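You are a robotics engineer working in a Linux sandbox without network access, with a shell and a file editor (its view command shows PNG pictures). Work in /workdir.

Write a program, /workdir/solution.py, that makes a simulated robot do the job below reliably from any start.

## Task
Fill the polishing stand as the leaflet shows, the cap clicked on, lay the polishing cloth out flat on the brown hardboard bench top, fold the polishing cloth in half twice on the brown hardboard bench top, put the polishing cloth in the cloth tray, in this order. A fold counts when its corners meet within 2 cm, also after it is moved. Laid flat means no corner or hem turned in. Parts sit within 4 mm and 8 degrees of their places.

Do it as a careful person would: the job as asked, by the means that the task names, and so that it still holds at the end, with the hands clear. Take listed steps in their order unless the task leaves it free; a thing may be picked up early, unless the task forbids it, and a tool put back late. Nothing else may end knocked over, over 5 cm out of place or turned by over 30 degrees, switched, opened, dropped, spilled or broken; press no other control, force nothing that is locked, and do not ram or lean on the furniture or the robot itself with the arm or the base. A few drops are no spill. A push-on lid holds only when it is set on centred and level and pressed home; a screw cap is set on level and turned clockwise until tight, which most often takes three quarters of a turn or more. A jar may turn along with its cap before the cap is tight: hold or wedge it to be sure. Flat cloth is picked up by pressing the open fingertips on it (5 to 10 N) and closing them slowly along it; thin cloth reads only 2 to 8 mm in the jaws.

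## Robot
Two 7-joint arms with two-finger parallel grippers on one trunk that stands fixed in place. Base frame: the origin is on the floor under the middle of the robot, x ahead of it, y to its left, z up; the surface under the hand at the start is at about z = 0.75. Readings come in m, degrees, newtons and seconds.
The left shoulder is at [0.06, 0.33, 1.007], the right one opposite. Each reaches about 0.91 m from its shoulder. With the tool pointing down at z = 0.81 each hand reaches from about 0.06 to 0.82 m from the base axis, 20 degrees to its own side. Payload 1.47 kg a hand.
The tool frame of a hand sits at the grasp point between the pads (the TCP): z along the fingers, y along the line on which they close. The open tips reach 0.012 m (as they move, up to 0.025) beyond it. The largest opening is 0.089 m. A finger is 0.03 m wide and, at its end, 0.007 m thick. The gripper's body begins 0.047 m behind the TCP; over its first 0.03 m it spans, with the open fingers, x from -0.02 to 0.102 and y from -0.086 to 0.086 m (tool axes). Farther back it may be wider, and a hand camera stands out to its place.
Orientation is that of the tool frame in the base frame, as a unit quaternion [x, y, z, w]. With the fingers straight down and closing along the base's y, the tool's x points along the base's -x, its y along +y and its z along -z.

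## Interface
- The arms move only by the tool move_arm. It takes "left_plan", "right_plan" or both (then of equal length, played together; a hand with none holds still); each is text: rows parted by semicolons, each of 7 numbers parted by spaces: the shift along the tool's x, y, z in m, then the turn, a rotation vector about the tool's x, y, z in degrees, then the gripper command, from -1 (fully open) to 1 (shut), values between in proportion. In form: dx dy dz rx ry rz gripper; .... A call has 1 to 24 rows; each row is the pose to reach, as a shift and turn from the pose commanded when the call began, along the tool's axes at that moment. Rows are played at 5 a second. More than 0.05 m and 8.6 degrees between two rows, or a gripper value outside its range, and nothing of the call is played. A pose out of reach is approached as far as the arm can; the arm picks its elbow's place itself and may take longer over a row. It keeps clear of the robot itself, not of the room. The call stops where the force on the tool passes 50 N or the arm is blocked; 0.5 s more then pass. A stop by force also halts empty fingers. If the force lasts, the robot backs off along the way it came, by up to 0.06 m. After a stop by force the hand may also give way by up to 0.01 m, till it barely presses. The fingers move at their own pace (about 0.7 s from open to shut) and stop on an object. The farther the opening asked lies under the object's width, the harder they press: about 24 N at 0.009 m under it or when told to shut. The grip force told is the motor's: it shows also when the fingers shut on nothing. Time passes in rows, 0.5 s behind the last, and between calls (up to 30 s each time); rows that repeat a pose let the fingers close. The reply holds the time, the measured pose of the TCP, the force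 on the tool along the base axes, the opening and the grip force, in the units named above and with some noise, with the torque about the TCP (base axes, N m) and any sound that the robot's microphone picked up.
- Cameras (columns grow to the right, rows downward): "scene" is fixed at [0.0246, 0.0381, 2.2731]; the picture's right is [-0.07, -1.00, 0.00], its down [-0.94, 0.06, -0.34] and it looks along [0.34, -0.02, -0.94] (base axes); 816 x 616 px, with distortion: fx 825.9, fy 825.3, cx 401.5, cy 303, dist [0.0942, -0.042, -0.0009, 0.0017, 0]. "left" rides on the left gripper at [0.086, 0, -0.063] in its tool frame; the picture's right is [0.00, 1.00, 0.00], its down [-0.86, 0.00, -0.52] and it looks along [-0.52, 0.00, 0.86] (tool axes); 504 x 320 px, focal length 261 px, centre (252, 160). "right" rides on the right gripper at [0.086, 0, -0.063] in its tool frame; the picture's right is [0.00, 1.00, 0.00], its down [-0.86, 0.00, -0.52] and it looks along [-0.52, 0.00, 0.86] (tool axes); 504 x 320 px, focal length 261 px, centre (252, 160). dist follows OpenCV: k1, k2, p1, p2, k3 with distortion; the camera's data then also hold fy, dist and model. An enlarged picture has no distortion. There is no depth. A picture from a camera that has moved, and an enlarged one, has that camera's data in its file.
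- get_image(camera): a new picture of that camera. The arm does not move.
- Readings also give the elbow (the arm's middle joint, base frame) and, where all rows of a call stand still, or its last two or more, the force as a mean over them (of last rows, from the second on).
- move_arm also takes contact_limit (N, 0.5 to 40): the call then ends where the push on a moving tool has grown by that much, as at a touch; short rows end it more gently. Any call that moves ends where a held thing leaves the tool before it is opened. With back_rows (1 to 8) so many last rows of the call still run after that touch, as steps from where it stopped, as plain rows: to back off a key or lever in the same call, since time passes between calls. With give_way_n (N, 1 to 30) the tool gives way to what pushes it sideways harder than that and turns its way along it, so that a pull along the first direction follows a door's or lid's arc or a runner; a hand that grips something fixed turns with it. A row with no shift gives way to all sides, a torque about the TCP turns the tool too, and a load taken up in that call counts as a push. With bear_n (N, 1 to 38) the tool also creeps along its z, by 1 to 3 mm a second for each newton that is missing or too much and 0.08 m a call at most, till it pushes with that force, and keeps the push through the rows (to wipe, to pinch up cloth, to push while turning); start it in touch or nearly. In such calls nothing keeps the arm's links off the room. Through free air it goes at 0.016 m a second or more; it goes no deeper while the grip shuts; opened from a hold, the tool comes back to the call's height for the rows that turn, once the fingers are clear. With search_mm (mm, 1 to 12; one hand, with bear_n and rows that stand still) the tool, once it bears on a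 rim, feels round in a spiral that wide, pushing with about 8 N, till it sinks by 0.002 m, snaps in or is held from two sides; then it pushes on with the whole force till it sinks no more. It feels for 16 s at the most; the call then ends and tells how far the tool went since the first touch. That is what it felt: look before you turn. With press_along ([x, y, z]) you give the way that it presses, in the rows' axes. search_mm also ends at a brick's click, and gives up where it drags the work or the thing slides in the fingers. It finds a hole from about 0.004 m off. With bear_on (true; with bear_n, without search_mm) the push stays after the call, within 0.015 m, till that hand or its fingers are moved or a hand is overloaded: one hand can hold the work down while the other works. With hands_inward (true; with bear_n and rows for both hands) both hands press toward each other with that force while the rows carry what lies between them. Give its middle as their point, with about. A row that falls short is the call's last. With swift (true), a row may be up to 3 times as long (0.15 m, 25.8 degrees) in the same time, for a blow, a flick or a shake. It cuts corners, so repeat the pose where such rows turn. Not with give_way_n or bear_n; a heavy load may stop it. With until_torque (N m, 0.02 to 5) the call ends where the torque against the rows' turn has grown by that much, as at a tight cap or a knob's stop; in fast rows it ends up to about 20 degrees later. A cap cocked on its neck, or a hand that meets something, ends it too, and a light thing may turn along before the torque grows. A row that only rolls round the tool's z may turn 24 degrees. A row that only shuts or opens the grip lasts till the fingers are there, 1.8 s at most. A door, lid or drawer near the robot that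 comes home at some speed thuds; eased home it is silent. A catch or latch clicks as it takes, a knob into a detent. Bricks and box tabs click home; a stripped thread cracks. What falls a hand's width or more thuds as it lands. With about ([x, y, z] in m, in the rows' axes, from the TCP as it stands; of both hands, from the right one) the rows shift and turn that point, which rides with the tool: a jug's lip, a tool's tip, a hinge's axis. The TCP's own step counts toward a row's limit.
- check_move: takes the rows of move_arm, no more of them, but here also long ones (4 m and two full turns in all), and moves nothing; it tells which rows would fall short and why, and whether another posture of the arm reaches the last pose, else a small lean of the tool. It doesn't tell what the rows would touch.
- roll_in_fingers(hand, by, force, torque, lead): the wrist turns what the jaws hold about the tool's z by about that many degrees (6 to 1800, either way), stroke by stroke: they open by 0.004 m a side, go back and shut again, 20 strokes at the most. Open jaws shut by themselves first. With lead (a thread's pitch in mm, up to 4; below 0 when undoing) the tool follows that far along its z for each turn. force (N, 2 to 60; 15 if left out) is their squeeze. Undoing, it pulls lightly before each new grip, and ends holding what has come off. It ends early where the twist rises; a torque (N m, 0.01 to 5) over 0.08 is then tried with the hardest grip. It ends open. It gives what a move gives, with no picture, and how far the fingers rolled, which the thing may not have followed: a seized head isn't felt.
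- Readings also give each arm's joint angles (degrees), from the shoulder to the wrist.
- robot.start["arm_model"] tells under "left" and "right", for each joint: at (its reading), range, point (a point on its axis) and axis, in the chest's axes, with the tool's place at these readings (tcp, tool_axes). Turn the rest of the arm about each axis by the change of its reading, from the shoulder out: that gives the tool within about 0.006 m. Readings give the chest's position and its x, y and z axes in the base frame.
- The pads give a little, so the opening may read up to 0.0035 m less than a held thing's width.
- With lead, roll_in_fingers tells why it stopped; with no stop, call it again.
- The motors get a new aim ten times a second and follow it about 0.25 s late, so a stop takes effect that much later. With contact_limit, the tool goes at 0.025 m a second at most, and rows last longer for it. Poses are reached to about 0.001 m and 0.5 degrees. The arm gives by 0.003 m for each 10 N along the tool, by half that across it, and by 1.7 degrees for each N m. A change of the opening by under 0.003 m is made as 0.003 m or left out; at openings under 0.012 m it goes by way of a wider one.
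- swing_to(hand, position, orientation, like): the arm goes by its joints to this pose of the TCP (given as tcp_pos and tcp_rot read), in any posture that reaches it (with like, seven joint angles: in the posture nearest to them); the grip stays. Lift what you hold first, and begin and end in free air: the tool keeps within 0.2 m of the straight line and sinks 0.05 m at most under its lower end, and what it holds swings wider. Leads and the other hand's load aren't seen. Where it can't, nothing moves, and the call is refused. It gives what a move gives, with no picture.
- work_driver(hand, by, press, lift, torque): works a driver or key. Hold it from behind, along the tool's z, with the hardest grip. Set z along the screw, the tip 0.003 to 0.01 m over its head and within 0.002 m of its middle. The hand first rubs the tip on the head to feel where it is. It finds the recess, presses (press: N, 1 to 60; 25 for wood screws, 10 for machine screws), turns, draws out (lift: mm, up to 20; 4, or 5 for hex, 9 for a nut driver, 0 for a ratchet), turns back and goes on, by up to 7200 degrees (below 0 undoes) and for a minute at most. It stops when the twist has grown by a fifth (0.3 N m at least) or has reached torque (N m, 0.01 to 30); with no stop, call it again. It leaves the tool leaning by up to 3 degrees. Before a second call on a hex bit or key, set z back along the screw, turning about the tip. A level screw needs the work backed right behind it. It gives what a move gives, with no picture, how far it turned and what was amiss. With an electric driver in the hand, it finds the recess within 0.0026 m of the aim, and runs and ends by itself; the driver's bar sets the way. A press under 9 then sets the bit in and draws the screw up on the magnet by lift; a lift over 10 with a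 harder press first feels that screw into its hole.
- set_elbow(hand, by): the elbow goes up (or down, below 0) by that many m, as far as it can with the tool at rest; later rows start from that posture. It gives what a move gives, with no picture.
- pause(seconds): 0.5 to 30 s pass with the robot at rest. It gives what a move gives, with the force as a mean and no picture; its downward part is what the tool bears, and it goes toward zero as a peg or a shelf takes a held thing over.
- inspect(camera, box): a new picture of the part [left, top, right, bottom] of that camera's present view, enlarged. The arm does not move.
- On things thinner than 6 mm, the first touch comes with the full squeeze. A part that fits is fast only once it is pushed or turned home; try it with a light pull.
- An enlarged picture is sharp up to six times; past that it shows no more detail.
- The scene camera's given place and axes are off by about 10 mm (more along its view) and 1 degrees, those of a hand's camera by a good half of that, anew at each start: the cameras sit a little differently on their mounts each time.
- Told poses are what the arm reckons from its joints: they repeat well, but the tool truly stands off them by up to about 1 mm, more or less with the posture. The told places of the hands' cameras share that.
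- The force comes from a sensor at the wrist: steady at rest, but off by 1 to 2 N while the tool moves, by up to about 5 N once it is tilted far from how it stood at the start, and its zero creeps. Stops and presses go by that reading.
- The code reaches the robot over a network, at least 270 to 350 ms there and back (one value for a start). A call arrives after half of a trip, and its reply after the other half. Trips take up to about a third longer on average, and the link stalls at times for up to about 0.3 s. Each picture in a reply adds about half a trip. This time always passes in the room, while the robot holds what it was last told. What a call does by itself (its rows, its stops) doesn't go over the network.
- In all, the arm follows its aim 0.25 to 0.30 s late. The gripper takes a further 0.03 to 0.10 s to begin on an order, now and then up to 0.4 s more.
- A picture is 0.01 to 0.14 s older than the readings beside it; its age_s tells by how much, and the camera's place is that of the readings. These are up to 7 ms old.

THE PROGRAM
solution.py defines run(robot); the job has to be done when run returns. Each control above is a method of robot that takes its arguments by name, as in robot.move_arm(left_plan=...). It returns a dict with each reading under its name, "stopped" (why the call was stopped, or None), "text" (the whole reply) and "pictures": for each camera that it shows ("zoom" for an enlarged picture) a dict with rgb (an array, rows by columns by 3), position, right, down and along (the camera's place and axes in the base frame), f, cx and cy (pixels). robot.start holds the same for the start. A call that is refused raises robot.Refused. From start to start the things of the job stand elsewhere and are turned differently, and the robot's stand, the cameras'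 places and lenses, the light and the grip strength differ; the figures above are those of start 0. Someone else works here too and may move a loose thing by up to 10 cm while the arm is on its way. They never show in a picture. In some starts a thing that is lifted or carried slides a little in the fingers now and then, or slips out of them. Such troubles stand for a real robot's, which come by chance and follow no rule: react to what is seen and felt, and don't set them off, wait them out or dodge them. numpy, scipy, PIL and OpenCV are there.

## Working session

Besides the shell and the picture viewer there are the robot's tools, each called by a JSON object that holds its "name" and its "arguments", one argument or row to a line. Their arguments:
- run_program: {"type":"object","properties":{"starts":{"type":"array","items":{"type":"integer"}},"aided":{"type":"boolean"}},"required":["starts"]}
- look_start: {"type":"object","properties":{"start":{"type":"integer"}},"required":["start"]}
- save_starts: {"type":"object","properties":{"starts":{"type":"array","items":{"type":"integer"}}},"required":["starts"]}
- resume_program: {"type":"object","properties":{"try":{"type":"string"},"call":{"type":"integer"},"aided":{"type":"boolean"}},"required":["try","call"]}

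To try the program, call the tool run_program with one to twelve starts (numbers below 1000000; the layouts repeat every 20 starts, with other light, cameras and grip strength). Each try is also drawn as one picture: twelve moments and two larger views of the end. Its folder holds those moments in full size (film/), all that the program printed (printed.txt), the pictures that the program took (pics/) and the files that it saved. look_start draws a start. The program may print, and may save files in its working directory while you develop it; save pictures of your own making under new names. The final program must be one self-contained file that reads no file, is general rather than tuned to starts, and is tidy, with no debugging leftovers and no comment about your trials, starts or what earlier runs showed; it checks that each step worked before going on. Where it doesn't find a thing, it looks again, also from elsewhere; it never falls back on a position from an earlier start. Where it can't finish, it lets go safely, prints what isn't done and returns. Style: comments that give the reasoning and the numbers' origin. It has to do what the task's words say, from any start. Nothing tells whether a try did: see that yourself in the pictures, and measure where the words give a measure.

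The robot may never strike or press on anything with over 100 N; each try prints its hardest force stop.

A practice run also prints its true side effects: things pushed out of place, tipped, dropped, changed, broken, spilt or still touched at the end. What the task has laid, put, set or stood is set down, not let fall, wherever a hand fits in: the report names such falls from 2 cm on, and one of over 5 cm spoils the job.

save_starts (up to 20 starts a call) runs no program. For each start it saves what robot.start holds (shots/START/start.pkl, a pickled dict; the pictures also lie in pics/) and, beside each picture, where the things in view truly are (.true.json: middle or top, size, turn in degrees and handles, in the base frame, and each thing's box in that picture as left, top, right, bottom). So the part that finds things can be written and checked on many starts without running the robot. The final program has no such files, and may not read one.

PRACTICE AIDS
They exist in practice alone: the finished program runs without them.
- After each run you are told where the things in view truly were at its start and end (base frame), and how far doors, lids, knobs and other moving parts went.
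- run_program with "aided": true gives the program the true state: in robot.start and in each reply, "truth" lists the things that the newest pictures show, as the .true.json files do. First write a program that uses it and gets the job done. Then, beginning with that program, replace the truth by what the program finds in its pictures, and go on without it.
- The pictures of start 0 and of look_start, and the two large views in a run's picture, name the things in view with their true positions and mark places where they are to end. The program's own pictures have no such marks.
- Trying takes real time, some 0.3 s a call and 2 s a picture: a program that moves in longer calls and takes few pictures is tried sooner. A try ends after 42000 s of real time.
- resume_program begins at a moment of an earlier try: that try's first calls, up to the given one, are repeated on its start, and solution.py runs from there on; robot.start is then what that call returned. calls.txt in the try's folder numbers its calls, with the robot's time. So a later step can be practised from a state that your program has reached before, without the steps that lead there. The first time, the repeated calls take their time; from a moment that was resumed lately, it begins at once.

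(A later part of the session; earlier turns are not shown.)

```bash
cd /workdir && cat src/20_camera.py src/30_shapes.py src/35_bench.py
```

```text
# ----------------------------------------------------------------------------
# Pictures
# ----------------------------------------------------------------------------


# The hand camera in the tool frame, from the robot's description: its place,
# and its right, down and along axes as columns.
CAMERA_PLACE = np.array([0.0865, 0.0, -0.0633])
CAMERA_AXES = np.array([[0.0, -0.856, -0.517], [1.0, 0.0, 0.0], [0.0, -0.517, 0.856]])


class View:
    """A hand camera's picture.

    `mount` corrects the camera's told pose: a shift in m and a rotation
    vector in radians, both along the camera's own axes. `bench` is the
    bench's colour as this camera showed it before, if known.
    """

    def __init__(self, picture, mount=np.zeros(6), opening=OPEN, bench=None):
        self.rgb = np.ascontiguousarray(picture["rgb"], np.uint8)
        self.f, self.centre = float(picture["f"]), np.array([picture["cx"], picture["cy"]], float)
        self.told_place = np.array(picture["position"], float)
        axes = np.array([picture["right"], picture["down"], picture["along"]], float).T
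        self.told_axes = Rotation.from_matrix(axes).as_matrix()
        R = Rotation.from_matrix(self.told_axes @ CAMERA_AXES.T).as_matrix()
        self.tool = frame(self.told_place - R @ CAMERA_PLACE, R)
        self.opening, self.masks = opening, {}
        self.bench = bench_colour(self.rgb, bench)
        self.correct(mount)

    @cached_property
    def tone(self):
        """Log ratios of red and of blue to green, and log green, each less the bench's.

        Measured against the bench they hardly change with exposure or colour cast.
        """
        rgb = cv2.GaussianBlur(self.rgb.astype(np.float32), (0, 0), 0.7)
        r, g, b = cv2.split(np.log((rgb + 6) / (self.bench + 6)))
        return np.dstack([r - g, b - g, g])

    def mask(self, colour):
        if colour not in self.masks:
            self.masks[colour] = self.classify(colour)
        return self.masks[colour]

    def classify(self, colour):
        """1.0 where the picture has this colour; the bounds lie between the things' measured tones."""
        r, b, g = cv2.split(self.tone)
        yellowness = -(r + b)
        # In full sun red and green clip, and yellow shows only as a lack of blue.
        lit = self.rgb[..., :2].min(axis=2).astype(np.float32)
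        pale = (lit > 240) * np.clip((lit - self.rgb[..., 2] - 12) / 30, 0, 1)
        rules = {
            "bench": lambda: (np.hypot(r - 0.03, b + 0.02) < 0.14) & (yellowness < 0.1) & (g > -0.9) & (g < 0.3),
            "brown": lambda: (r > 0.11 - 0.1 * np.minimum(g, 0)) & (b > -0.11 - 0.85 * r),
            "white": lambda: (r < -0.12) & (b > 0.02) & (b < 0.36) & (yellowness < 0.2) & (g > -0.3),
            "green": lambda: (r < -0.52) & (b < 0.08),
            "blue": lambda: (r < -0.5) & (b > 0.22) & (yellowness > 0.03),
            "navy": lambda: (b > 0.33) & (yellowness < 0.03),
            "yellow": lambda: np.maximum((yellowness > 0.33) & (r > np.interp(g, [-0.3, 0], [-0.3, -0.42])), pale),
            "wood": lambda: (yellowness > 0.1) & (yellowness < 0.36) & (b < 0.07),
            "grey": lambda: (r < -0.15) & (b > 0.12) & (np.abs(yellowness) < 0.15) & (g < 0.25),
        }
        return rules[colour]().astype(np.float32)

    @cached_property
    def clear(self):
        """1.0 where the hand's own fingers do not hide the scene."""
        clear = np.ones(self.rgb.shape[:2], np.float32)
        for low, high in finger_boxes(self.opening):
            self.fill(clear, moved(self.tool, box_corners(low, high)), 0.0)
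        return cv2.erode(clear, np.ones((5, 5), np.uint8))

    def without(self, things):
        """A copy in which all that these things cover counts as unseen."""
        view = copy.copy(self)
        view.clear = self.clear.copy()
        for thing in things:
            if np.all((moved(thing.T, thing.shape.points) - self.place) @ self.axes[:, 2] > 0.01):
                view.clear *= 1 - cv2.dilate(thing.shape.silhouette(self, thing.T), np.ones((3, 3), np.uint8))
        return view

    def fill(self, image, points, value):
        """Paint the convex outline of points in space."""
        pixels = np.clip(self.project(points), -5000, 5000)
        cv2.fillConvexPoly(image, cv2.convexHull(np.round(pixels * 8).astype(np.int32)), value, shift=3)
        return image

    def correct(self, mount):
        self.place = self.told_place + self.told_axes @ mount[:3]
        self.axes = self.told_axes @ Rotation.from_rotvec(mount[3:6]).as_matrix()

    def project(self, points):
        """Pixel indices of points; the told centre counts from the first pixel's corner."""
        local = (np.asarray(points, float) - self.place) @ self.axes
        return self.f * local[..., :2] / np.maximum(local[..., 2:], 1e-4) + self.centre - 0.5

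    def rays(self, pixels):
        flat = (np.asarray(pixels, float) + 0.5 - self.centre) / self.f
        return np.concatenate([flat, np.ones_like(flat[..., :1])], -1) @ self.axes.T

    def on_plane(self, pixels, z):
        rays = self.rays(pixels)
        return self.place + rays * ((z - self.place[2]) / np.minimum(rays[..., 2:], -1e-3))

    def sees(self, points, margin=2):
        """Which points are in the picture and not behind a finger."""
        uv = self.project(points)
        rows, columns = self.rgb.shape[:2]
        inside = ((uv[..., 0] >= margin) & (uv[..., 0] <= columns - 1 - margin)
                  & (uv[..., 1] >= margin) & (uv[..., 1] <= rows - 1 - margin))
        u, v = np.moveaxis(np.where(inside[..., None], uv, 0).round().astype(int), -1, 0)
        return inside & (self.clear[v, u] > 0)

    def sample(self, image, points):
        """Values of `image` where a 2-D array of points appears."""
        uv = self.project(points).astype(np.float32)
        return cv2.remap(image, uv[..., 0], uv[..., 1], cv2.INTER_LINEAR, borderMode=cv2.BORDER_CONSTANT)


class Chart:
    """A raster on a level plane: rows run along the base's x, columns along y."""

    def __init__(self, low, high, cell):
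        self.low, self.cell = np.array(low, float), cell
        self.shape = tuple(np.ceil((np.array(high) - self.low) / cell).astype(int) + 1)

    def points(self, z):
        i, j = np.indices(self.shape)
        return np.stack([self.low[0] + i * self.cell, self.low[1] + j * self.cell, np.full(self.shape, z)], -1)

    def place(self, pixels):
        """Base x, y of OpenCV's (column, row) pairs."""
        return self.low + np.asarray(pixels, float)[..., ::-1] * self.cell

    def pixel(self, xy):
        return ((np.asarray(xy, float)[..., :2] - self.low) / self.cell)[..., ::-1]

    def lookup(self, image, xy):
        index = self.pixel(xy)[..., ::-1]
        return ndimage.map_coordinates(image, np.moveaxis(index, -1, 0), order=1, mode="nearest")


def camera_pose(place, yaw, pitch=CAMERA_LEAN):
    """The tool pose that puts the hand's camera at `place`."""
    R = tool(yaw, pitch)
    return np.asarray(place, float) - R @ CAMERA_PLACE, R


def aimed_pose(target, yaw, pitch, distance):
    """The tool pose from which the hand's camera looks straight at `target`."""
    return camera_pose(target - distance * tool(yaw, pitch) @ CAMERA_AXES[:, 2], yaw, pitch)


def bench_colour(image, known=None):
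    """The bench's colour in a picture: the commonest reddish brown, or the one like `known`."""
    rgb = image[::4, ::4].reshape(-1, 3).astype(np.float32) + 1
    red, blue = np.log(rgb[:, 0] / rgb[:, 1]), np.log(rgb[:, 2] / rgb[:, 1])
    brown = (red > 0.15) & (red < 0.6) & (blue > -0.5) & (blue < 0.0) & (rgb[:, 1] > 45)
    if known is not None:
        # The wood and the cloth are yellower than the bench at any exposure.
        brown &= np.abs(red + blue - math.log(known[0] * known[2] / known[1] ** 2)) < 0.07
    if brown.sum() < 100:
        return np.array([175.0, 125.0, 100.0], np.float32) if known is None else known
    for _ in range(3):
        near = np.hypot(red - np.median(red[brown]), blue - np.median(blue[brown])) < 0.12
        brown = brown & near if (brown & near).any() else brown
    return np.median(rgb[brown], axis=0)


def bench_grain(view, chart, z):
    """The bench's mottling laid out on the chart, and where it is to be trusted."""
    tone = view.tone
    plain = cv2.erode(view.mask("bench"), np.ones((5, 5), np.uint8))
    points = chart.points(z)
    weight = (view.sample(plain, points) > 0.99).astype(np.float32)
    grey = view.sample(np.ascontiguousarray(tone[..., 2] + 0.3 * (tone[..., 0] + tone[..., 1])), points)

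    def smooth(sigma):
        return (cv2.GaussianBlur(grey * weight, (0, 0), sigma)
                / np.maximum(cv2.GaussianBlur(weight, (0, 0), sigma), 1e-3))

    # Shadows move with the arm. Their edges are far stronger than the grain.
    grain = smooth(1.0) - smooth(4.0)
    strong = np.abs(grain) > 5 * np.median(np.abs(grain[weight > 0])) + 0.01 if weight.any() else weight > 0
    weight *= 1 - cv2.dilate(strong.astype(np.uint8), np.ones((7, 7), np.uint8))
    return grain * weight, weight


def grain_matches(views, z, reach):
    """Pixels of pairs of views that show the same spot of the bench."""
    middle = np.mean([v.on_plane(v.centre, z)[:2] for v in views], axis=0)
    chart = Chart(middle - 0.3, middle + 0.3, 0.0015)
    grains = [bench_grain(v, chart, z) for v in views]
    half, matches = 18, []
    grid = range(half + reach, min(chart.shape) - half - reach, 26)
    for a in range(len(views)):
        for b in range(a + 1, len(views)):
            spots = []
            for i in grid:
                for j in grid:
                    patch = np.s_[i - half:i + half + 1, j - half:j + half + 1]
                    if min(grains[a][1][patch].mean(), grains[b][1][patch].mean()) < 0.8:
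                        continue
                    around = grains[b][0][i - half - reach:i + half + reach + 1, j - half - reach:j + half + reach + 1]
                    score = cv2.matchTemplate(around, grains[a][0][patch], cv2.TM_CCOEFF_NORMED)
                    _, best, _, (x, y) = cv2.minMaxLoc(score)
                    if best > 0.5 and 0 < x < 2 * reach and 0 < y < 2 * reach:
                        spots.append([[j, i], [j + x - reach + peak_shift(*score[y, x - 1:x + 2]),
                                               i + y - reach + peak_shift(*score[y - 1:y + 2, x])]])
            if spots:
                xy = chart.place(spots)
                points = np.dstack([xy, np.full(xy.shape[:2], z)])
                matches.append((a, b, views[a].project(points[:, 0]), views[b].project(points[:, 1])))
    return matches


def peak_shift(before, best, after):
    """Where a parabola through three samples peaks, from the middle one."""
    return 0.5 * (before - after) / min(before - 2 * best + after, -1e-9)


def fit_mount(views, z, doubt=0.01):
    """The camera's error of mounting and the bench's height, from views turned every way.

    With the right figures, all views put a spot of the bench at one place.
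    Returns them with the number of matches that agree within a millimetre.
    `doubt` is by how much the given height may be off.
    """
    x, agreed = np.zeros(7), 0
    # The shift and the turn are what the robot's description allows for.
    expected = np.r_[[0.005] * 3, [0.01] * 3, doubt]

    def misfit(x, matches):
        for v in views:
            v.correct(x)
        return np.concatenate([(views[a].on_plane(p, z + x[6]) - views[b].on_plane(q, z + x[6]))[:, :2]
                               for a, b, p, q in matches])

    for reach, scale in ((14, 0.002), (4, 0.0006)):
        matches = grain_matches(views, z + x[6], reach)
        if not matches:
            break
        x = optimize.least_squares(lambda x: np.r_[misfit(x, matches).ravel() / scale, x / expected],
                                   x, loss="cauchy", x_scale=expected).x
        agreed = int((np.linalg.norm(misfit(x, matches), axis=1) < 0.001).sum())
    return x[:6], z + x[6], agreed


def polyline(corners, spacing, closed=True):
    """Points along straight edges, clear of the corners, and their directions."""
    corners = np.asarray(corners, float)
    points, tangents = [], []
    for a, b in zip(corners, np.roll(corners, -1, axis=0) if closed else corners[1:]):
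        count = max(1, round(np.linalg.norm(b - a) / spacing))
        points.append(a + np.outer((np.arange(count) + 0.5) / count, b - a))
        tangents.append(np.tile(unit(b - a), (count, 1)))
    return np.concatenate(points), np.concatenate(tangents)


def circle(xy, radius, z, count=24):
    angle = np.arange(count) * 2 * np.pi / count
    return np.c_[xy[0] + radius * np.cos(angle), xy[1] + radius * np.sin(angle), np.full(count, z)]


def rectangle(xy, half_x, half_y, z):
    return np.array([[xy[0] + a * half_x, xy[1] + b * half_y, z] for a, b in ((-1, -1), (1, -1), (1, 1), (-1, 1))])


def join(edges):
    return tuple(np.concatenate(column) for column in zip(*edges))


def find_edges(view, points, tangents, reach):
    """The strongest step of colour within `reach` m across each point of a model's edge.

    Returns where it lies, the direction across it, and its strength.
    """
    pixels = view.project(points)
    along = view.project(points + 1e-4 * tangents) - pixels
    across = along[:, ::-1] * [1, -1] / np.maximum(np.linalg.norm(along, axis=1, keepdims=True), 1e-9)
    span = max(2.0, reach * view.f / np.median((points - view.place) @ view.axes[:, 2]))
    steps = np.arange(-math.ceil(2 * span) - 3, math.ceil(2 * span) + 4) / 2
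    uv = (pixels[:, None] + steps[None, :, None] * across[:, None]).astype(np.float32)
    image = cv2.GaussianBlur(view.rgb.astype(np.float32), (0, 0), 0.7)
    profile = cv2.remap(image, uv[..., 0], uv[..., 1], cv2.INTER_LINEAR, borderMode=cv2.BORDER_REPLICATE)
    slope, steps = np.linalg.norm(profile[:, 4:] - profile[:, :-4], axis=2), steps[2:-2]
    peak = (slope[:, 1:-1] >= slope[:, :-2]) & (slope[:, 1:-1] > slope[:, 2:])
    merit = peak * np.sqrt(slope[:, 1:-1]) * np.exp(-0.5 * (steps[1:-1] / span) ** 2)
    row, k = np.arange(len(points)), merit.argmax(axis=1) + 1
    before, best, after = slope[row, k - 1], slope[row, k], slope[row, k + 1]
    offset = steps[k] + 0.25 * (before - after) / np.minimum(before - 2 * best + after, -1e-6)
    strength = np.where(peak[row, k - 1], best, 0.0)
    return pixels + np.where(strength > 0, offset, 0.0)[:, None] * across, across, strength
# ----------------------------------------------------------------------------
# The rigid things, and how they are found
# ----------------------------------------------------------------------------


class Shape:
    """A thing's model about the middle of its foot.

    solids: convex point clouds whose outlines are looked for. marks: level
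    outlines on top of it. symmetry: the turn in degrees that changes nothing.
    """

    def __init__(self, name, colour, solids, marks, symmetry):
        self.name, self.colour, self.solids, self.marks, self.symmetry = name, colour, solids, marks, symmetry
        self.points = np.concatenate(solids)
        self.height = self.points[:, 2].max()
        self.width = 2 * self.points[:, 1].max()

    @cached_property
    def cloud(self):
        """Points about 4 mm apart on the thing's surface, to keep the hand clear of."""
        clouds = [self.points] + [mark - [0, 0, drop] for mark in self.marks
                                  for drop in np.arange(0, mark[0, 2], 0.008)]
        for solid in self.solids:
            steps = [np.linspace(low, high, math.ceil((high - low) / 0.004) + 1)
                     for low, high in zip(solid.min(axis=0), solid.max(axis=0))]
            grid = np.stack(np.meshgrid(*steps), -1).reshape(-1, 3)
            faces = spatial.ConvexHull(solid).equations
            depth = -(grid @ faces[:, :3].T + faces[:, 3]).max(axis=1)
            clouds.append(grid[(depth > -0.001) & (depth < 0.002)])
        return np.concatenate(clouds)

    def edges(self, view, T):
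        """Points and directions, in the thing's own frame, of the edges that the view shows."""
        spacing = max(0.003, self.width / 40)
        hulls = [cv2.convexHull(view.project(moved(T, s)).astype(np.float32), returnPoints=False)[:, 0]
                 for s in self.solids]
        outlines = [view.project(moved(T, s[hull])).astype(np.float32) for s, hull in zip(self.solids, hulls)]
        edges = []
        for k, (solid, hull) in enumerate(zip(self.solids, hulls)):
            points, tangents = polyline(solid[hull], spacing)
            keep = [all(cv2.pointPolygonTest(other, (float(u), float(v)), True) < -1
                        for j, other in enumerate(outlines) if j != k)
                    for u, v in view.project(moved(T, points))]
            edges.append((points[keep], tangents[keep]))
        eye = moved(np.linalg.inv(T), view.place)
        edges += [polyline(mark, spacing) for mark in self.marks if eye[2] > mark[0, 2] + 0.01]
        points, tangents = join(edges)
        seen = view.sees(moved(T, points))
        return points[seen], tangents[seen]

    def silhouette(self, view, T):
        image = np.zeros(view.rgb.shape[:2], np.float32)
        for solid in self.solids:
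            view.fill(image, moved(T, solid), 1.0)
        return image


class Thing:
    """A shape and where it was last seen."""

    def __init__(self, shape, T):
        self.shape, self.T = shape, T

    @property
    def middle(self):
        return moved(self.T, [0, 0, self.shape.height / 2])

    @property
    def cloud(self):
        return moved(self.T, self.shape.cloud)


def lathe(*profile, xy=(0.0, 0.0)):
    """A round solid from pairs of radius and height."""
    return np.concatenate([circle(xy, radius, z) for radius, z in profile])


def bar(colour):
    return Shape(colour + " bar", colour, [box_corners([-0.0123, -0.0123, 0.0], [0.0123, 0.0123, 0.06])],
                 [rectangle([0, 0], 0.0121, 0.0121, 0.06)], 90)


# Sizes in m, triangulated from calibrated hand camera pictures.
BARS = [bar(colour) for colour in ("brown", "white", "green", "blue")]     # the leaflet's order
WHEEL = Shape("felt wheel", "white", [lathe((0.0152, 0.0), (0.017, 0.002), (0.017, 0.018), (0.0152, 0.02))],
              [circle([0, 0], 0.004, 0.02, 12)], 0)
BOTTLE = Shape("bottle", "navy", [lathe((0.0195, 0.002), (0.0195, 0.063), (0.017, 0.070), (0.011, 0.077)),
                                  lathe((0.0087, 0.078), (0.0087, 0.091))], [], 0)
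CAP = Shape("cap", "yellow", [lathe((0.012, 0.0), (0.012, 0.017))], [], 0)

# The stand's own frame has the pockets behind (+x), the ring on the right (-y).
PLATE_TOP, BLOCK_TOP, RING_TOP, PEG_TOP = 0.008, 0.030, 0.032, 0.038
POCKETS = [(0.032, y) for y in (0.090, 0.048, 0.006, -0.036)]               # in the order of BARS
PEGS = [(-0.034, y) for y in (0.081, 0.027, -0.027, -0.081)]
RING = (0.030, -0.084)
STAND = Shape("stand", "wood",
              [box_corners([-0.0595, -0.1145, 0.002], [0.0595, 0.1145, 0.0075]),
               box_corners([0.011, -0.057, PLATE_TOP], [0.053, 0.111, BLOCK_TOP]),
               lathe((0.0245, PLATE_TOP), (0.0245, RING_TOP), xy=RING)],
              [rectangle([0.032, 0.027], 0.021, 0.084, BLOCK_TOP), circle(RING, 0.0245, RING_TOP)]
              + [rectangle(xy, 0.0145, 0.0145, BLOCK_TOP) for xy in POCKETS]
              + [circle(xy, 0.0026, PEG_TOP - 0.001, 12) for xy in PEGS], 360)
TRAY_FLOOR = 0.004
TRAY_HALF, TRAY_TOP = 0.115, 0.030
TRAY = Shape("tray", "grey", [np.concatenate([lathe((0.008, 0.002), (0.008, TRAY_TOP), xy=xy) for xy in
                                              rectangle([0, 0], TRAY_HALF - 0.008, TRAY_HALF - 0.008, 0)])], [], 90)


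def fit_pose(shape, T, views, slack, reaches=(0.004, 0.002, 0.001), axes=None):
    """Refine a thing's pose until its model's edges lie on the pictures'.

    `slack` tells how far it may shift (m) along and turn (radians) about each
    of `axes`, the base's by default. Returns the pose and the share of the
    model's edge that is found where it should be.
    """
    slack = np.asarray(slack, float)
    free = slack > 0
    axes = np.eye(3) if axes is None else axes
    pivot = moved(T, [0, 0, shape.height / 2])

    def pose(x):
        step = np.zeros(6)
        step[free] = x * slack[free]
        R = Rotation.from_rotvec(axes @ step[3:]).as_matrix()
        return frame(pivot + axes @ step[:3] - R @ pivot, R) @ T

    def misfit(x, found):
        now = pose(x)
        return np.concatenate([((view.project(moved(now, points)) - pixels) * across).sum(axis=1)
                               for view, points, pixels, across, _ in found])

    x = np.zeros(free.sum())
    for reach in reaches:
        found, now = [], pose(x)
        for view in views:
            points, tangents = shape.edges(view, now)
            if len(points) > 5:
                found.append((view, points, *find_edges(view, moved(now, points), tangents @ now[:3, :3].T, reach)))
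        if not found:
            return T, 0.0
        # Steps of colour under 12 grey levels are grain; from 36 on they count in full.
        weight = np.clip((np.concatenate([entry[4] for entry in found]) - 12) / 24, 0, 1)
        pixel = np.mean([view.f / np.linalg.norm(view.place - pivot) for view, *_ in found])
        scale = max(0.6, 0.4 * reach * pixel)
        for _ in range(4):
            error = misfit(x, found)
            J = np.array([(misfit(x + 1e-3 * e, found) - error) / 1e-3 for e in np.eye(len(x))]).T
            w = weight / (scale ** 2 + error ** 2)
            x = x - np.linalg.solve(J.T @ (J * w[:, None]) + np.eye(len(x)), J.T @ (w * error) + x)
    return pose(x), float(np.mean(weight * (np.abs(misfit(x, found)) < max(1.0, 0.0008 * pixel))))


ON_BENCH = (0.01, 0.01, 0, 0, 0, 0.3)       # slack of a thing that rests on a level top


def colour_match(shape, T, views):
    """How much of the thing's outline has its colour, less how much of the strip round it has."""
    inside, around = [], []
    for view in views:
        body, mask = shape.silhouette(view, T), view.mask(shape.colour)
        core = cv2.erode(body, np.ones((3, 3), np.uint8)) * view.clear > 0
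        strip = (cv2.dilate(body, np.ones((11, 11), np.uint8)) - cv2.dilate(body, np.ones((5, 5), np.uint8)))
        if core.sum() > 0.5 * body.sum() > 10:
            inside.append(mask[core].mean())
            around.append(mask[strip > 0].mean())
    return float(np.mean(inside) - np.mean(around)) if inside else 0.0


def votes(views, colour, chart, z):
    """For each cell at height z, the share of the views that show the colour there."""
    points = chart.points(z)
    seen = sum(view.sample(view.clear, points) for view in views)
    return sum(view.sample(view.mask(colour) * view.clear, points) for view in views) / np.maximum(seen, 1.5)


def peaks(score, chart, least, apart, count):
    """The best places of a chart, at least `apart` from each other."""
    score, places = score.copy(), []
    while len(places) < count and score.max() > least:
        i, j = np.unravel_index(score.argmax(), score.shape)
        places.append(chart.place([j, i]))
        cv2.circle(score, (int(j), int(i)), round(apart / chart.cell), -1.0, -1)
    return places


def disc_mean(image, chart, outer, inner=0.0):
    n = math.ceil(outer / chart.cell)
    radius = np.hypot(*np.mgrid[-n:n + 1, -n:n + 1]) * chart.cell
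    kernel = ((radius <= outer) & (radius >= inner)).astype(np.float32)
    return cv2.filter2D(image, -1, kernel / kernel.sum())


def best_pose(shape, guesses, views, slack=ON_BENCH, reaches=(0.004, 0.002, 0.001), axes=None):
    """The best fit from several first guesses, rated by edges and colour alike."""
    fits = [fit_pose(shape, T, views, slack, reaches, axes) for T in guesses]
    T, edges = max(fits, key=lambda fit: fit[1])
    return T, math.sqrt(edges * max(colour_match(shape, T, views), 0.0))


def nearest_views(views, point, count=3):
    showing = [view for view in views if view.sees(np.asarray(point), 12)]
    return sorted(showing, key=lambda view: np.linalg.norm(view.place - point))[:count]


def find_standing(shape, views, chart, z, within, count):
    """Poses and ratings of upright parts: columns of the colour with none round their tops."""
    top = min(shape.height - 0.003, 0.06)
    levels = [votes(views, shape.colour, chart, z + h) for h in (0.35 * top, top)]
    radius = shape.width / 2
    score = (disc_mean(np.minimum(*levels), chart, 0.8 * radius)
             - disc_mean(levels[1], chart, 1.4 * radius + 0.008, 1.4 * radius + 0.002))
    found = []
    for xy in peaks(score * within, chart, 0.15, shape.width, count):
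        yaws = range(0, shape.symmetry, 22) if shape.symmetry else [0]
        found.append(best_pose(shape, [frame(at(xy, z), turn(UP, yaw)) for yaw in yaws],
                               nearest_views(views, at(xy, z + top))))
    return found


def find_fixture(shape, views, chart, z, within):
    """Pose and rating of the stand or the tray: a rectangle of its colour on the bench."""
    colour = votes(views, shape.colour, chart, z + 0.015) * within
    half = shape.points[:, :2].max(axis=0)
    n = math.ceil((np.linalg.norm(half) + 0.02) / chart.cell)
    offsets = np.stack(np.mgrid[-n:n + 1, -n:n + 1], -1) * chart.cell
    options = []
    for yaw in range(0, min(shape.symmetry, 180), 5):
        beyond = (np.abs(offsets @ turn(UP, yaw)[:2, :2]) - half).max(axis=-1)
        inside, around = beyond < 0, (beyond > 0.004) & (beyond < 0.02)
        score = cv2.filter2D(colour, -1, (inside / inside.sum() - 0.5 * around / around.sum()).astype(np.float32),
                             borderType=cv2.BORDER_CONSTANT)
        options.append((score.max(), yaw, peaks(score, chart, -1.0, 0.1, 1)[0]))
    _, yaw, xy = max(options, key=lambda option: option[0])
    guesses = [frame(at(xy, z), turn(UP, yaw + flip)) for flip in ((0, 180) if shape.symmetry > 180 else (0,))]
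    return best_pose(shape, guesses, nearest_views(views, at(xy, z), 4), reaches=(0.01, 0.005, 0.002, 0.001))
# ----------------------------------------------------------------------------
# The bench
# ----------------------------------------------------------------------------

BENCH_HEIGHT = 0.75     # "about", says the description; calibration refines it
LEAFLET_HEIGHT = 0.27


def largest_patch(mask):
    count, labels, stats, _ = cv2.connectedComponentsWithStats(mask)
    return (labels == 1 + stats[1:, cv2.CC_STAT_AREA].argmax()).astype(np.uint8) if count > 1 else mask


def opened(mask, cells):
    return cv2.morphologyEx(mask.astype(np.uint8), cv2.MORPH_OPEN, np.ones((cells, cells), np.uint8))


class Bench:
    """The bench top's height and outline, and the leaflet that stands on it."""

    def __init__(self):
        self.z = BENCH_HEIGHT
        self.chart = Chart([0.12, -0.7], [1.0, 0.95], 0.002)
        self.seen = np.zeros(self.chart.shape, np.uint8)
        self.top, self.inland = self.seen, None
        self.behind = np.zeros_like(self.seen)
        self.leaflet = np.zeros((0, 3))

    def add(self, views):
        """Widen the known top by what these views show of it; the top is convex."""
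        self.seen = self.seen | largest_patch(opened(votes(views, "bench", self.chart, self.z) > 0.6, 9))
        if not self.seen.any():
            raise Trouble("the bench was not found")
        self.top = cv2.fillConvexPoly(np.zeros_like(self.seen), cv2.convexHull(cv2.findNonZero(self.seen)), 1)
        self.inland = cv2.distanceTransform(np.pad(self.top, 1), cv2.DIST_L2, 5)[1:-1, 1:-1] * self.chart.cell

    def margin(self, xy):
        """How far the outermost of these places is from the bench's edge."""
        return self.chart.lookup(self.inland, np.reshape(xy, (-1, 2))).min()

    @property
    def clear(self):
        """The part of the top on which things may lie: all but the leaflet's place."""
        return self.top * (1 - self.behind)

    def find_leaflet(self, views, stand):
        """All views agree on the leaflet's white only along its foot, whence it leans back 1 in 2."""
        beyond = self.chart.points(0)[..., 0] > stand.T[0, 3] + 0.06
        white = largest_patch(opened((votes(views, "white", self.chart, self.z) > 0.6) * self.top * beyond, 5))
        # Failing that, all behind the stand is kept out of.
        foot = stand.T[:2, 3] + np.array([[0.08, -0.3], [0.08, 0.26]])
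        if white.any():
            hull = self.chart.place(cv2.approxPolyDP(cv2.convexHull(cv2.findNonZero(white)), 3, True)[:, 0])
            edges = [np.array(sorted(edge, key=lambda xy: xy[1])) for edge in zip(hull, np.roll(hull, 1, axis=0))]
            edges = [edge for edge in edges if 0.35 < edge[1, 1] - edge[0, 1] < 0.46]
            foot = min(edges, key=lambda edge: edge[:, 0].sum(), default=foot)
        along = unit(foot[1] - foot[0])
        ends, back = foot + np.outer([-0.015, 0.015], along), -left_of(along)
        log("leaflet", foot.ravel())  #D
        self.leaflet = np.array([at(xy + back * height / 2, self.z + height) for xy in np.linspace(*ends, 45)
                                 for height in np.arange(0, LEAFLET_HEIGHT, 0.01)])
        area = self.chart.pixel(np.r_[ends - 0.004 * back, ends[::-1] + back]).round().astype(np.int32)
        self.behind = cv2.fillConvexPoly(np.zeros_like(self.seen), area, 1)
```

```bash
cd /workdir && cat src/40_kit.py
```

```text
# ----------------------------------------------------------------------------
# Filling the stand
# ----------------------------------------------------------------------------

# Camera x, y, yaw and pitch for looking over the left arm's side of the bench. The
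# yaws are spread widely, which is what shows up an error in the camera's mounting.
SURVEY = [(0.42, 0.10, -60, 25), (0.50, 0.20, -95, 10), (0.56, 0.20, -15, 38), (0.47, 0.38, 0, 27),
          (0.54, 0.58, 25, 38), (0.50, 0.62, 95, 10), (0.40, 0.70, 65, 28)]
SURVEY_HEIGHT = 0.42    # keeps the whole hand above the leaflet, which is 0.265 m tall
HOVER = 0.15            # the TCP over the bench when looking at a part: the tips clear the capped bottle
# Height of the fingertips over a part's foot: low on the part, yet clear of the
# pocket's or the ring's rim when it is set down.
GRIP_HEIGHT = {**dict.fromkeys(BARS, 0.030), WHEEL: 0.004, BOTTLE: 0.033, CAP: 0.004}
CAP_SEAT = 0.0775       # the cap's foot over the bottle's when it is home
# How far a part goes down from the first touch of its seat.
DEPTH = {**dict.fromkeys(BARS, BLOCK_TOP - PLATE_TOP), WHEEL: PEG_TOP - PLATE_TOP,
         BOTTLE: RING_TOP - PLATE_TOP, CAP: BOTTLE.height - CAP_SEAT}
LEAFLET = list(zip(BARS, POCKETS)) + [(WHEEL, xy) for xy in PEGS] + [(BOTTLE, RING), (CAP, RING)]
RELEASE = 0.009         # how much wider than a part the fingers open to let it go


class Kit:
    """The stand and its parts as last seen, and the work on them."""

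    def __init__(self, rig, bench):
        self.rig, self.arm, self.bench = rig, rig.left, bench
        self.z, self.chart = bench.z, bench.chart
        self.stand = None
        self.loose, self.placed = [], []
        self.cloth = np.zeros((0, 3))
        self.wanted = list(LEAFLET)

    # Looking

    def view_from(self, poses):
        return self.rig.views_from(self.arm, poses, self.z + HOVER + 0.01)

    def overview(self, turned=0):
        return self.view_from([camera_pose([x, y, self.z + SURVEY_HEIGHT], yaw + turned, pitch)
                               for x, y, yaw, pitch in SURVEY])

    def calibrate(self, views):
        mount, z, agreed = fit_mount(views, BENCH_HEIGHT)
        log("calibrate", mount, z, agreed)  #D
        if agreed >= 30:
            self.arm.mount, self.z, self.bench.z = mount, z, z
        for view in views:
            view.correct(self.arm.mount)

    def find_stand(self, views):
        T, rating = find_fixture(STAND, [view.without(self.placed) for view in views], self.chart, self.z, 1.0)
        log("stand", T[:3, 3], heading(T[:, 0]), rating)  #D
        if rating < 0.3:
            raise Trouble("the stand was not found")
        if self.stand is None:
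            self.stand = Thing(STAND, T)
        self.move_stand(T)

    def move_stand(self, T):
        for thing in self.placed:
            thing.T = T @ np.linalg.inv(self.stand.T) @ thing.T
        self.stand.T = T

    def close_views(self):
        middle = self.stand.T[:3, 3] + [-0.01, 0, 0.02]
        return self.view_from([aimed_pose(middle, *how) for how in ((90, 0, 0.25), (0, 35, 0.25), (-90, 0, 0.25))])

    def begin(self):
        """Calibrate the camera, measure the stand closely and find the parts."""
        self.rig.swing(self.arm, *camera_pose([*SURVEY[0][:2], self.z + SURVEY_HEIGHT], *SURVEY[0][2:]))
        views = self.overview()
        self.calibrate(views)
        self.find_stand(views)
        views += self.close_views()
        self.calibrate(views)
        self.find_stand(views)
        self.bench.add(views)
        self.bench.find_leaflet(views, self.stand)
        self.find_parts(views)

    def find_parts(self, views):
        """List the parts that are still loose; where two explain one spot, the better fit wins."""
        shapes = [shape for shape, _ in self.wanted]
        within = cv2.fillConvexPoly(self.bench.clear.copy(), self.chart.pixel(moved(
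            self.stand.T, rectangle([0, 0], 0.065, 0.12, 0))).round().astype(np.int32), 0)
        found = [(rating, Thing(shape, T)) for shape in dict.fromkeys(shapes)
                 for T, rating in find_standing(shape, views, self.chart, self.z, within, 10 if shape is CAP else 7)]
        self.loose = []
        for rating, thing in sorted(found, key=lambda entry: -entry[0]):
            overlaps = any(np.linalg.norm((thing.middle - other.middle)[:2])
                           < 0.4 * (thing.shape.width + other.shape.width) for other in self.loose)
            surplus = sum(other.shape is thing.shape for other in self.loose) >= shapes.count(thing.shape)
            if rating > 0.2 and not (overlaps or surplus):
                self.loose.append(thing)
                log("  found", thing.shape.name, thing.T[:2, 3], "%.2f" % rating)  #D
        # The cloth is an obstacle too: what looks yellow from most sides, level by level.
        levels = []
        for height in np.arange(0.002, 0.08, 0.006):
            yellow = (votes(views, "yellow", self.chart, self.z + height) > 0.7) * within
            yellow = cv2.morphologyEx(yellow, cv2.MORPH_OPEN, np.ones((3, 3), np.uint8))
            levels.append(self.chart.points(self.z + height + 0.003)[::2, ::2][yellow[::2, ::2] > 0])
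        self.cloth = np.concatenate(levels)
        for thing in self.loose:
            if thing.shape in (CAP, WHEEL):
                self.cloth = self.cloth[np.linalg.norm((self.cloth - thing.middle)[:, :2], axis=1)
                                        > thing.shape.width / 2 + 0.003]

    def obstacles(self, near, *without):
        """Points within 0.25 m of a place on all that the hand must not touch."""
        things = [thing.cloud for thing in [self.stand] + self.loose + self.placed if thing not in without]
        points = np.concatenate(things + [self.cloth, self.bench.leaflet])
        return points if near is None else points[np.linalg.norm((points - near)[:, :2], axis=1) < 0.25]

    def screened(self, view, thing):
        """The view without the parts that stand before the thing."""
        distance = np.linalg.norm(thing.middle - view.place)
        return view.without([other for other in self.loose + self.placed if other is not thing
                             and np.linalg.norm(other.middle - view.place) < distance])

    def refit(self, thing, views, slack=ON_BENCH):
        """Fit the thing anew near where it was; returns how sure that is."""
        guesses = [thing.T @ frame([x, y, 0]) for x, y in ((0, 0), (0.004, 0), (-0.004, 0), (0, 0.004), (0, -0.004))]
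        if thing.shape.symmetry:
            guesses += [thing.T @ frame([0, 0, 0], turn(UP, yaw)) for yaw in (-20, 20)]
        slack = np.array(slack) * [1, 1, 1, 1, 1, bool(thing.shape.symmetry)]
        T, rating = best_pose(thing.shape, guesses, [self.screened(view, thing) for view in views], slack)
        log("  refit", thing.shape.name, "%.2f" % rating, T[:3, 3], (T[:3, 3] - thing.T[:3, 3]) * 1000)  #D
        if rating > 0.4:
            thing.T = T
        return rating

    # Picking up

    def best_grasp(self, thing):
        """The tool's pose in an upright part's frame, and the opening, that leave the most room.

        The plain grasp is square and central. Leaning, shifting aside or gripping
        higher cost a little, and are taken where reach or neighbours call for them.
        """
        shape, points = thing.shape, self.obstacles(thing.middle, thing)
        options = []
        for yaw, pitch in itertools.product(range(0, 360, shape.symmetry or 15), (0, 15, -15, 30)):
            R = tool(yaw, pitch)
            tip = UP * (GRIP_HEIGHT[shape] + 0.01 + 0.016 * abs(math.sin(math.radians(pitch)))) + 0.01 * R[:, 2]
            for shift, rise, play in itertools.product((0, 0.007, -0.007), (0, 0.012) if shape.height > 0.05 else (0,),
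                                                       (0.020, 0.012)):
                cost = 2e-4 * abs(pitch) + 0.4 * abs(shift) + 0.2 * rise - 0.15 * play
                grasp = frame(tip - tip_reach(shape.width) * R[:, 2] + at(direction(yaw) * shift, rise), R)
                T = thing.T @ grasp
                options.append((cost + 2e-5 * abs(self.arm.twist(T[:3, 3], T[:3, :3])), grasp, shape.width + play))
        best, chosen = -1.0, None
        for cost, grasp, opening in sorted(options, key=lambda option: option[0]):
            if 0.012 - cost <= best:
                break
            p, R = (thing.T @ grasp)[:3, 3], (thing.T @ grasp)[:3, :3]
            room = clearance(hand_boxes(opening) + finger_boxes(shape.width)[:4], p, R, points)
            if min(room, 0.012) - cost > best and self.arm.reaches(p, R) and self.arm.reaches(at(p, self.z + HOVER), R):
                best, chosen = min(room, 0.012) - cost, (grasp, opening)
        if chosen is None:
            raise Trouble("the %s is out of reach" % shape.name)
        log("  grasp merit %.4f" % best, chosen[0][:3, 3] * 1000, chosen[0][:3, 2], chosen[1])  #D
        return chosen

    def hover(self, thing):
        """Look at a part from above its grasp, and from the sides if in doubt; False if it is not there."""
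        views = []
        grasp, opening = self.best_grasp(thing)
        T = thing.T @ grasp
        p = at(T[:3, 3], self.z + HOVER)
        for aside in (0, 70, -70):
            R = turn(UP, aside) @ T[:3, :3]
            if self.arm.reaches(p, R):
                self.rig.travel({self.arm: (p, R, max(opening, 0.055))}, p[2])
                views.append(self.rig.look(self.arm))
                rating = self.refit(thing, views)
                if rating > 0.65 or rating < 0.1:
                    break
        return bool(views) and rating > 0.4

    def take(self, thing, grasp, opening, slack=ON_BENCH):
        """Go down over a part and grip it; returns its pose in the tool frame, or None."""
        rig, arm, shape = self.rig, self.arm, thing.shape
        T = thing.T @ grasp
        p, R = T[:3, 3], T[:3, :3]
        rig.travel({arm: (at(p, self.z + HOVER), R, opening)}, self.z + HOVER)
        # With the fingertips 12 mm over it, a last look: it may have been moved meanwhile.
        over = thing.cloud[:, 2].max() + 0.012 - lowest(finger_boxes(opening), p, R)
        stop = rig.go(arm, p + UP * over, R, step=0.01)
        if not stop and self.refit(thing, [rig.look(arm)], slack) > 0.3:
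            T = thing.T @ grasp
            p, R = T[:3, 3], T[:3, :3]
            rig.follow({arm: [(at(p, arm.p[2]), R, None), (p, R, None)]}, 0.005, contact_limit=4)
            log("  down", (arm.p - p) * 1000)  #D
            if arm.p[2] < p[2] + 0.003:
                rig.set_grip(arm, 0.0, 2)
                log("  held %.4f" % arm.width, arm.force)  #D
                if self.holds(shape):
                    # The pads centre the part between them and turn a bar square to themselves.
                    hold = np.linalg.inv(arm.pose) @ thing.T
                    hold = frame([0, -moved(hold, [0, 0, shape.height / 2])[1], 0]) @ hold
                    hold[:3, :3] = grasp[:3, :3].T
                    return hold
                rig.set_grip(arm, opening)
        rig.go(arm, at(arm.p, self.z + HOVER), step=0.02)
        return None

    def holds(self, shape):
        return abs(self.arm.width + 0.0005 - shape.width) < 0.004

    # Setting down

    def seat(self, shape, xy):
        """The pose in which a part is to end."""
        if shape is CAP:
            return self.placed[-1].T @ frame([0, 0, CAP_SEAT])
        return self.stand.T @ frame(at(xy, PLATE_TOP))

    def best_release(self, thing, seat, hold):
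        """The turn of the part in its seat that leaves the opened hand the most room."""
        shape = thing.shape
        points = self.obstacles(seat[:3, 3], thing, *(self.placed[-1:] if shape is CAP else []))
        points = points[points[:, 2] > seat[2, 3] + 0.001]
        options = []
        for yaw in range(0, 360, shape.symmetry or 15):
            spin = frame([0, 0, 0], turn(UP, yaw))
            T = seat @ spin @ np.linalg.inv(hold)
            p, R = T[:3, 3], T[:3, :3]
            if self.arm.reaches(p, R) and self.arm.reaches(p + 0.05 * UP, R):
                room = clearance(hand_boxes(shape.width + RELEASE), p, R, points)
                options.append((min(room, 0.006) - 1e-5 * abs(self.arm.twist(p, R)), spin))
        if not options:
            raise Trouble("the place for the %s is out of reach" % shape.name)
        log("  release %.4f" % max(option[0] for option in options))  #D
        return max(options, key=lambda option: option[0])[1]

    def carry(self, thing, hold, p, R):
        """Bring the held part to a pose, no higher over things than need be; False if it is lost."""
        arm, points = self.arm, self.obstacles(None, thing)
        held = moved(hold, thing.shape.points)
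        boxes = hand_boxes(thing.shape.width) + [(held.min(axis=0), held.max(axis=0))]
        way = [(arm.p, arm.R)] + arm.route(p, R, 0.015)
        heights = []
        for place, axes in way:
            z = self.z + 0.012 - lowest(boxes, at(place, 0.0), axes)
            while z < self.z + 0.2 and clearance(boxes, at(place, z), axes, points) < 0.009:
                z += 0.004
            heights.append(z)
        heights[0], heights[-1] = max(heights[0], arm.p[2] + 0.012), max(heights[-1], p[2])
        # The arm follows late and cuts corners, so it rises two rows early, and by ramps.
        heights = ndimage.maximum_filter1d(heights, 5)
        steps = np.arange(len(way))
        heights = (heights - 0.012 * np.abs(steps - steps[:, None])).max(axis=1)
        rows = [(at(place, z), axes, None) for (place, axes), z in zip(way, heights)]
        for _ in range(3):
            stop = self.rig.follow({arm: rows[:1] + rows + [(p, R, None)]}, 0.02)
            log("  carried", stop, arm.width, arm.p)  #D
            if not stop or not self.holds(thing.shape):
                break
            rows = rows[int(np.argmin([np.linalg.norm((row[0] - arm.p)[:2]) for row in rows])):]
        return self.holds(thing.shape) and np.linalg.norm(arm.p - p) < 0.01

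    def measure_hold(self, shape, hold, view, slack):
        """Where a picture shows the part in the fingers; `slack` is in the tool's axes."""
        guesses = [view.tool @ frame([0, 0, slid]) @ hold for slid in ((0, 0.004, 0.008) if slack[2] else (0,))]
        T, rating = best_pose(shape, guesses, [view], slack, axes=view.tool[:3, :3])
        seen = np.linalg.inv(view.tool) @ T
        log("  hold %.2f" % rating, (moved(seen, [0, 0, 0]) - hold[:3, 3]) * 1000, rotvec(seen[:3, :3] @ hold[:3, :3].T)[1])  #D
        return seen if rating > 0.4 else hold

    def put(self, thing, hold, xy):
        """Carry the held part to its place and set it in; False if it is not there after that."""
        rig, arm, shape = self.rig, self.arm, thing.shape
        # One picture cannot tell a shift across the pads from one along them. While the
        # part stands on the bench only the first is open; later only sliding down is.
        hold = self.measure_hold(shape, hold, rig.look(arm), (0.002, 0.0005, 0, 0, 0, 0))
        spin = self.best_release(thing, self.seat(shape, xy), hold)

        def pose(over):
            T = frame(UP * over) @ self.seat(shape, xy) @ spin @ np.linalg.inv(hold)
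            return T[:3, 3], T[:3, :3]

        self.loose.remove(thing)
        if not self.carry(thing, hold, *pose(DEPTH[shape] + 0.014)):
            return False
        for search in (4, 7, 10):
            view = rig.look(arm)
            hold = self.measure_hold(shape, hold, view, (0.0001, 0.0005, 0.003, 0, 0.01, 0))
            thing.T = view.tool @ hold
            self.sight_seat(view.without([thing]), shape)
            rig.go(arm, *pose(DEPTH[shape] + 0.005), step=0.01)
            rig.go(arm, *pose(-0.005), step=0.003, contact_limit=4)
            log("  inserted over %.4f" % (arm.p[2] - pose(0)[0][2]), arm.force)  #D
            if arm.p[2] - pose(0)[0][2] > 0.005 and self.holds(shape):
                # It stands on the rim: feel round for the way in. The cap needs up to 35 N.
                rig.stay([arm], 3, bear_n=36 if shape is CAP else 8, search_mm=search,
                         press_along=[float(x) for x in -arm.R[2]])
                log("  searched", rig.reply["stopped"], rig.reply.get("heard"), (arm.p - pose(0)[0]) * 1000, arm.force)  #D
            if not self.holds(shape) or arm.p[2] - pose(0)[0][2] < 0.005:
                break
            rig.go(arm, *pose(DEPTH[shape] + 0.014), step=0.01)
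        else:
            self.set_aside(thing, hold)
            return False
        rig.set_grip(arm, shape.width + RELEASE)
        rig.go(arm, at(arm.p, max(self.z + HOVER, arm.p[2] + 0.04)), step=0.015)
        thing.T = self.seat(shape, xy) @ spin
        if self.refit(thing, [rig.look(arm)], (0.002, 0.002, 0.001, 0, 0, 0.1)) < 0.3:
            return False
        self.placed.append(thing)
        return True

    def sight_seat(self, view, shape):
        """Measure the stand again, as feeling for a seat may have pushed it; for the cap, the bottle."""
        base = self.placed[-1] if shape is CAP else self.stand
        view = view.without([thing for thing in self.placed if thing is not base and shape is not CAP])
        guesses = [frame([x, y, 0]) @ base.T for x, y in ((0, 0), (0.004, 0), (-0.004, 0), (0, 0.004), (0, -0.004))]
        T, rating = best_pose(base.shape, guesses, [view], (0.002, 0.002, 0, 0, 0, 0.01), (0.003, 0.0015, 0.001))
        log("  base %.2f" % rating, (T[:3, 3] - base.T[:3, 3]) * 1000, heading(T[:, 0]))  #D
        if rating > 0.3 and shape is CAP:
            base.T = T
        elif rating > 0.3:
            self.move_stand(T)

    def set_aside(self, thing, hold):
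        raise Trouble("the %s does not go in" % thing.shape.name)

    def press_cap(self):
        rig, arm, cap = self.rig, self.arm, self.placed[-1]
        top = moved(cap.T, [0, 0, CAP.height]) + UP * tip_reach(0)
        rig.go(arm, at(top, arm.p[2]), tool(heading(arm.R[:, 0])), 0.0)
        rig.go(arm, top + UP * 0.014, step=0.008)
        stop = rig.go(arm, top - UP * 0.006, step=0.002, contact_limit=3)
        log("  cap touch", arm.p[2] - tip_reach(0) - self.z, arm.force)  #D
        for force in (15, 36, 5):
            stop = rig.stay([arm], 6, bear_n=force)
            log("  cap press", force, stop, arm.p[2] - tip_reach(0) - self.z, arm.force, rig.reply.get("heard"))  #D
        rig.go(arm, arm.p + UP * 0.04, step=0.015)

    def fill(self):
        self.begin()
        while self.wanted:
            shape, xy = self.wanted[0]
            for attempt in range(3):
                log("==", shape.name, attempt, self.rig.reply["clock"])  #D
                self.rig.unwind(self.arm)
                thing = next((thing for thing in self.loose if thing.shape is shape), None)
                if thing and self.hover(thing):
                    hold = self.take(thing, *self.best_grasp(thing))
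                    if hold is not None and self.put(thing, hold, xy):
                        break
                self.rig.go(self.arm, at(self.arm.p, self.z + HOVER), step=0.02)
                self.find_parts(self.overview(15 * (attempt % 3 - 1)))
            else:
                log("GAVE UP", shape.name)  #D
                if shape is BOTTLE or shape is CAP:
                    return
            self.wanted.pop(0)
        self.press_cap()
```

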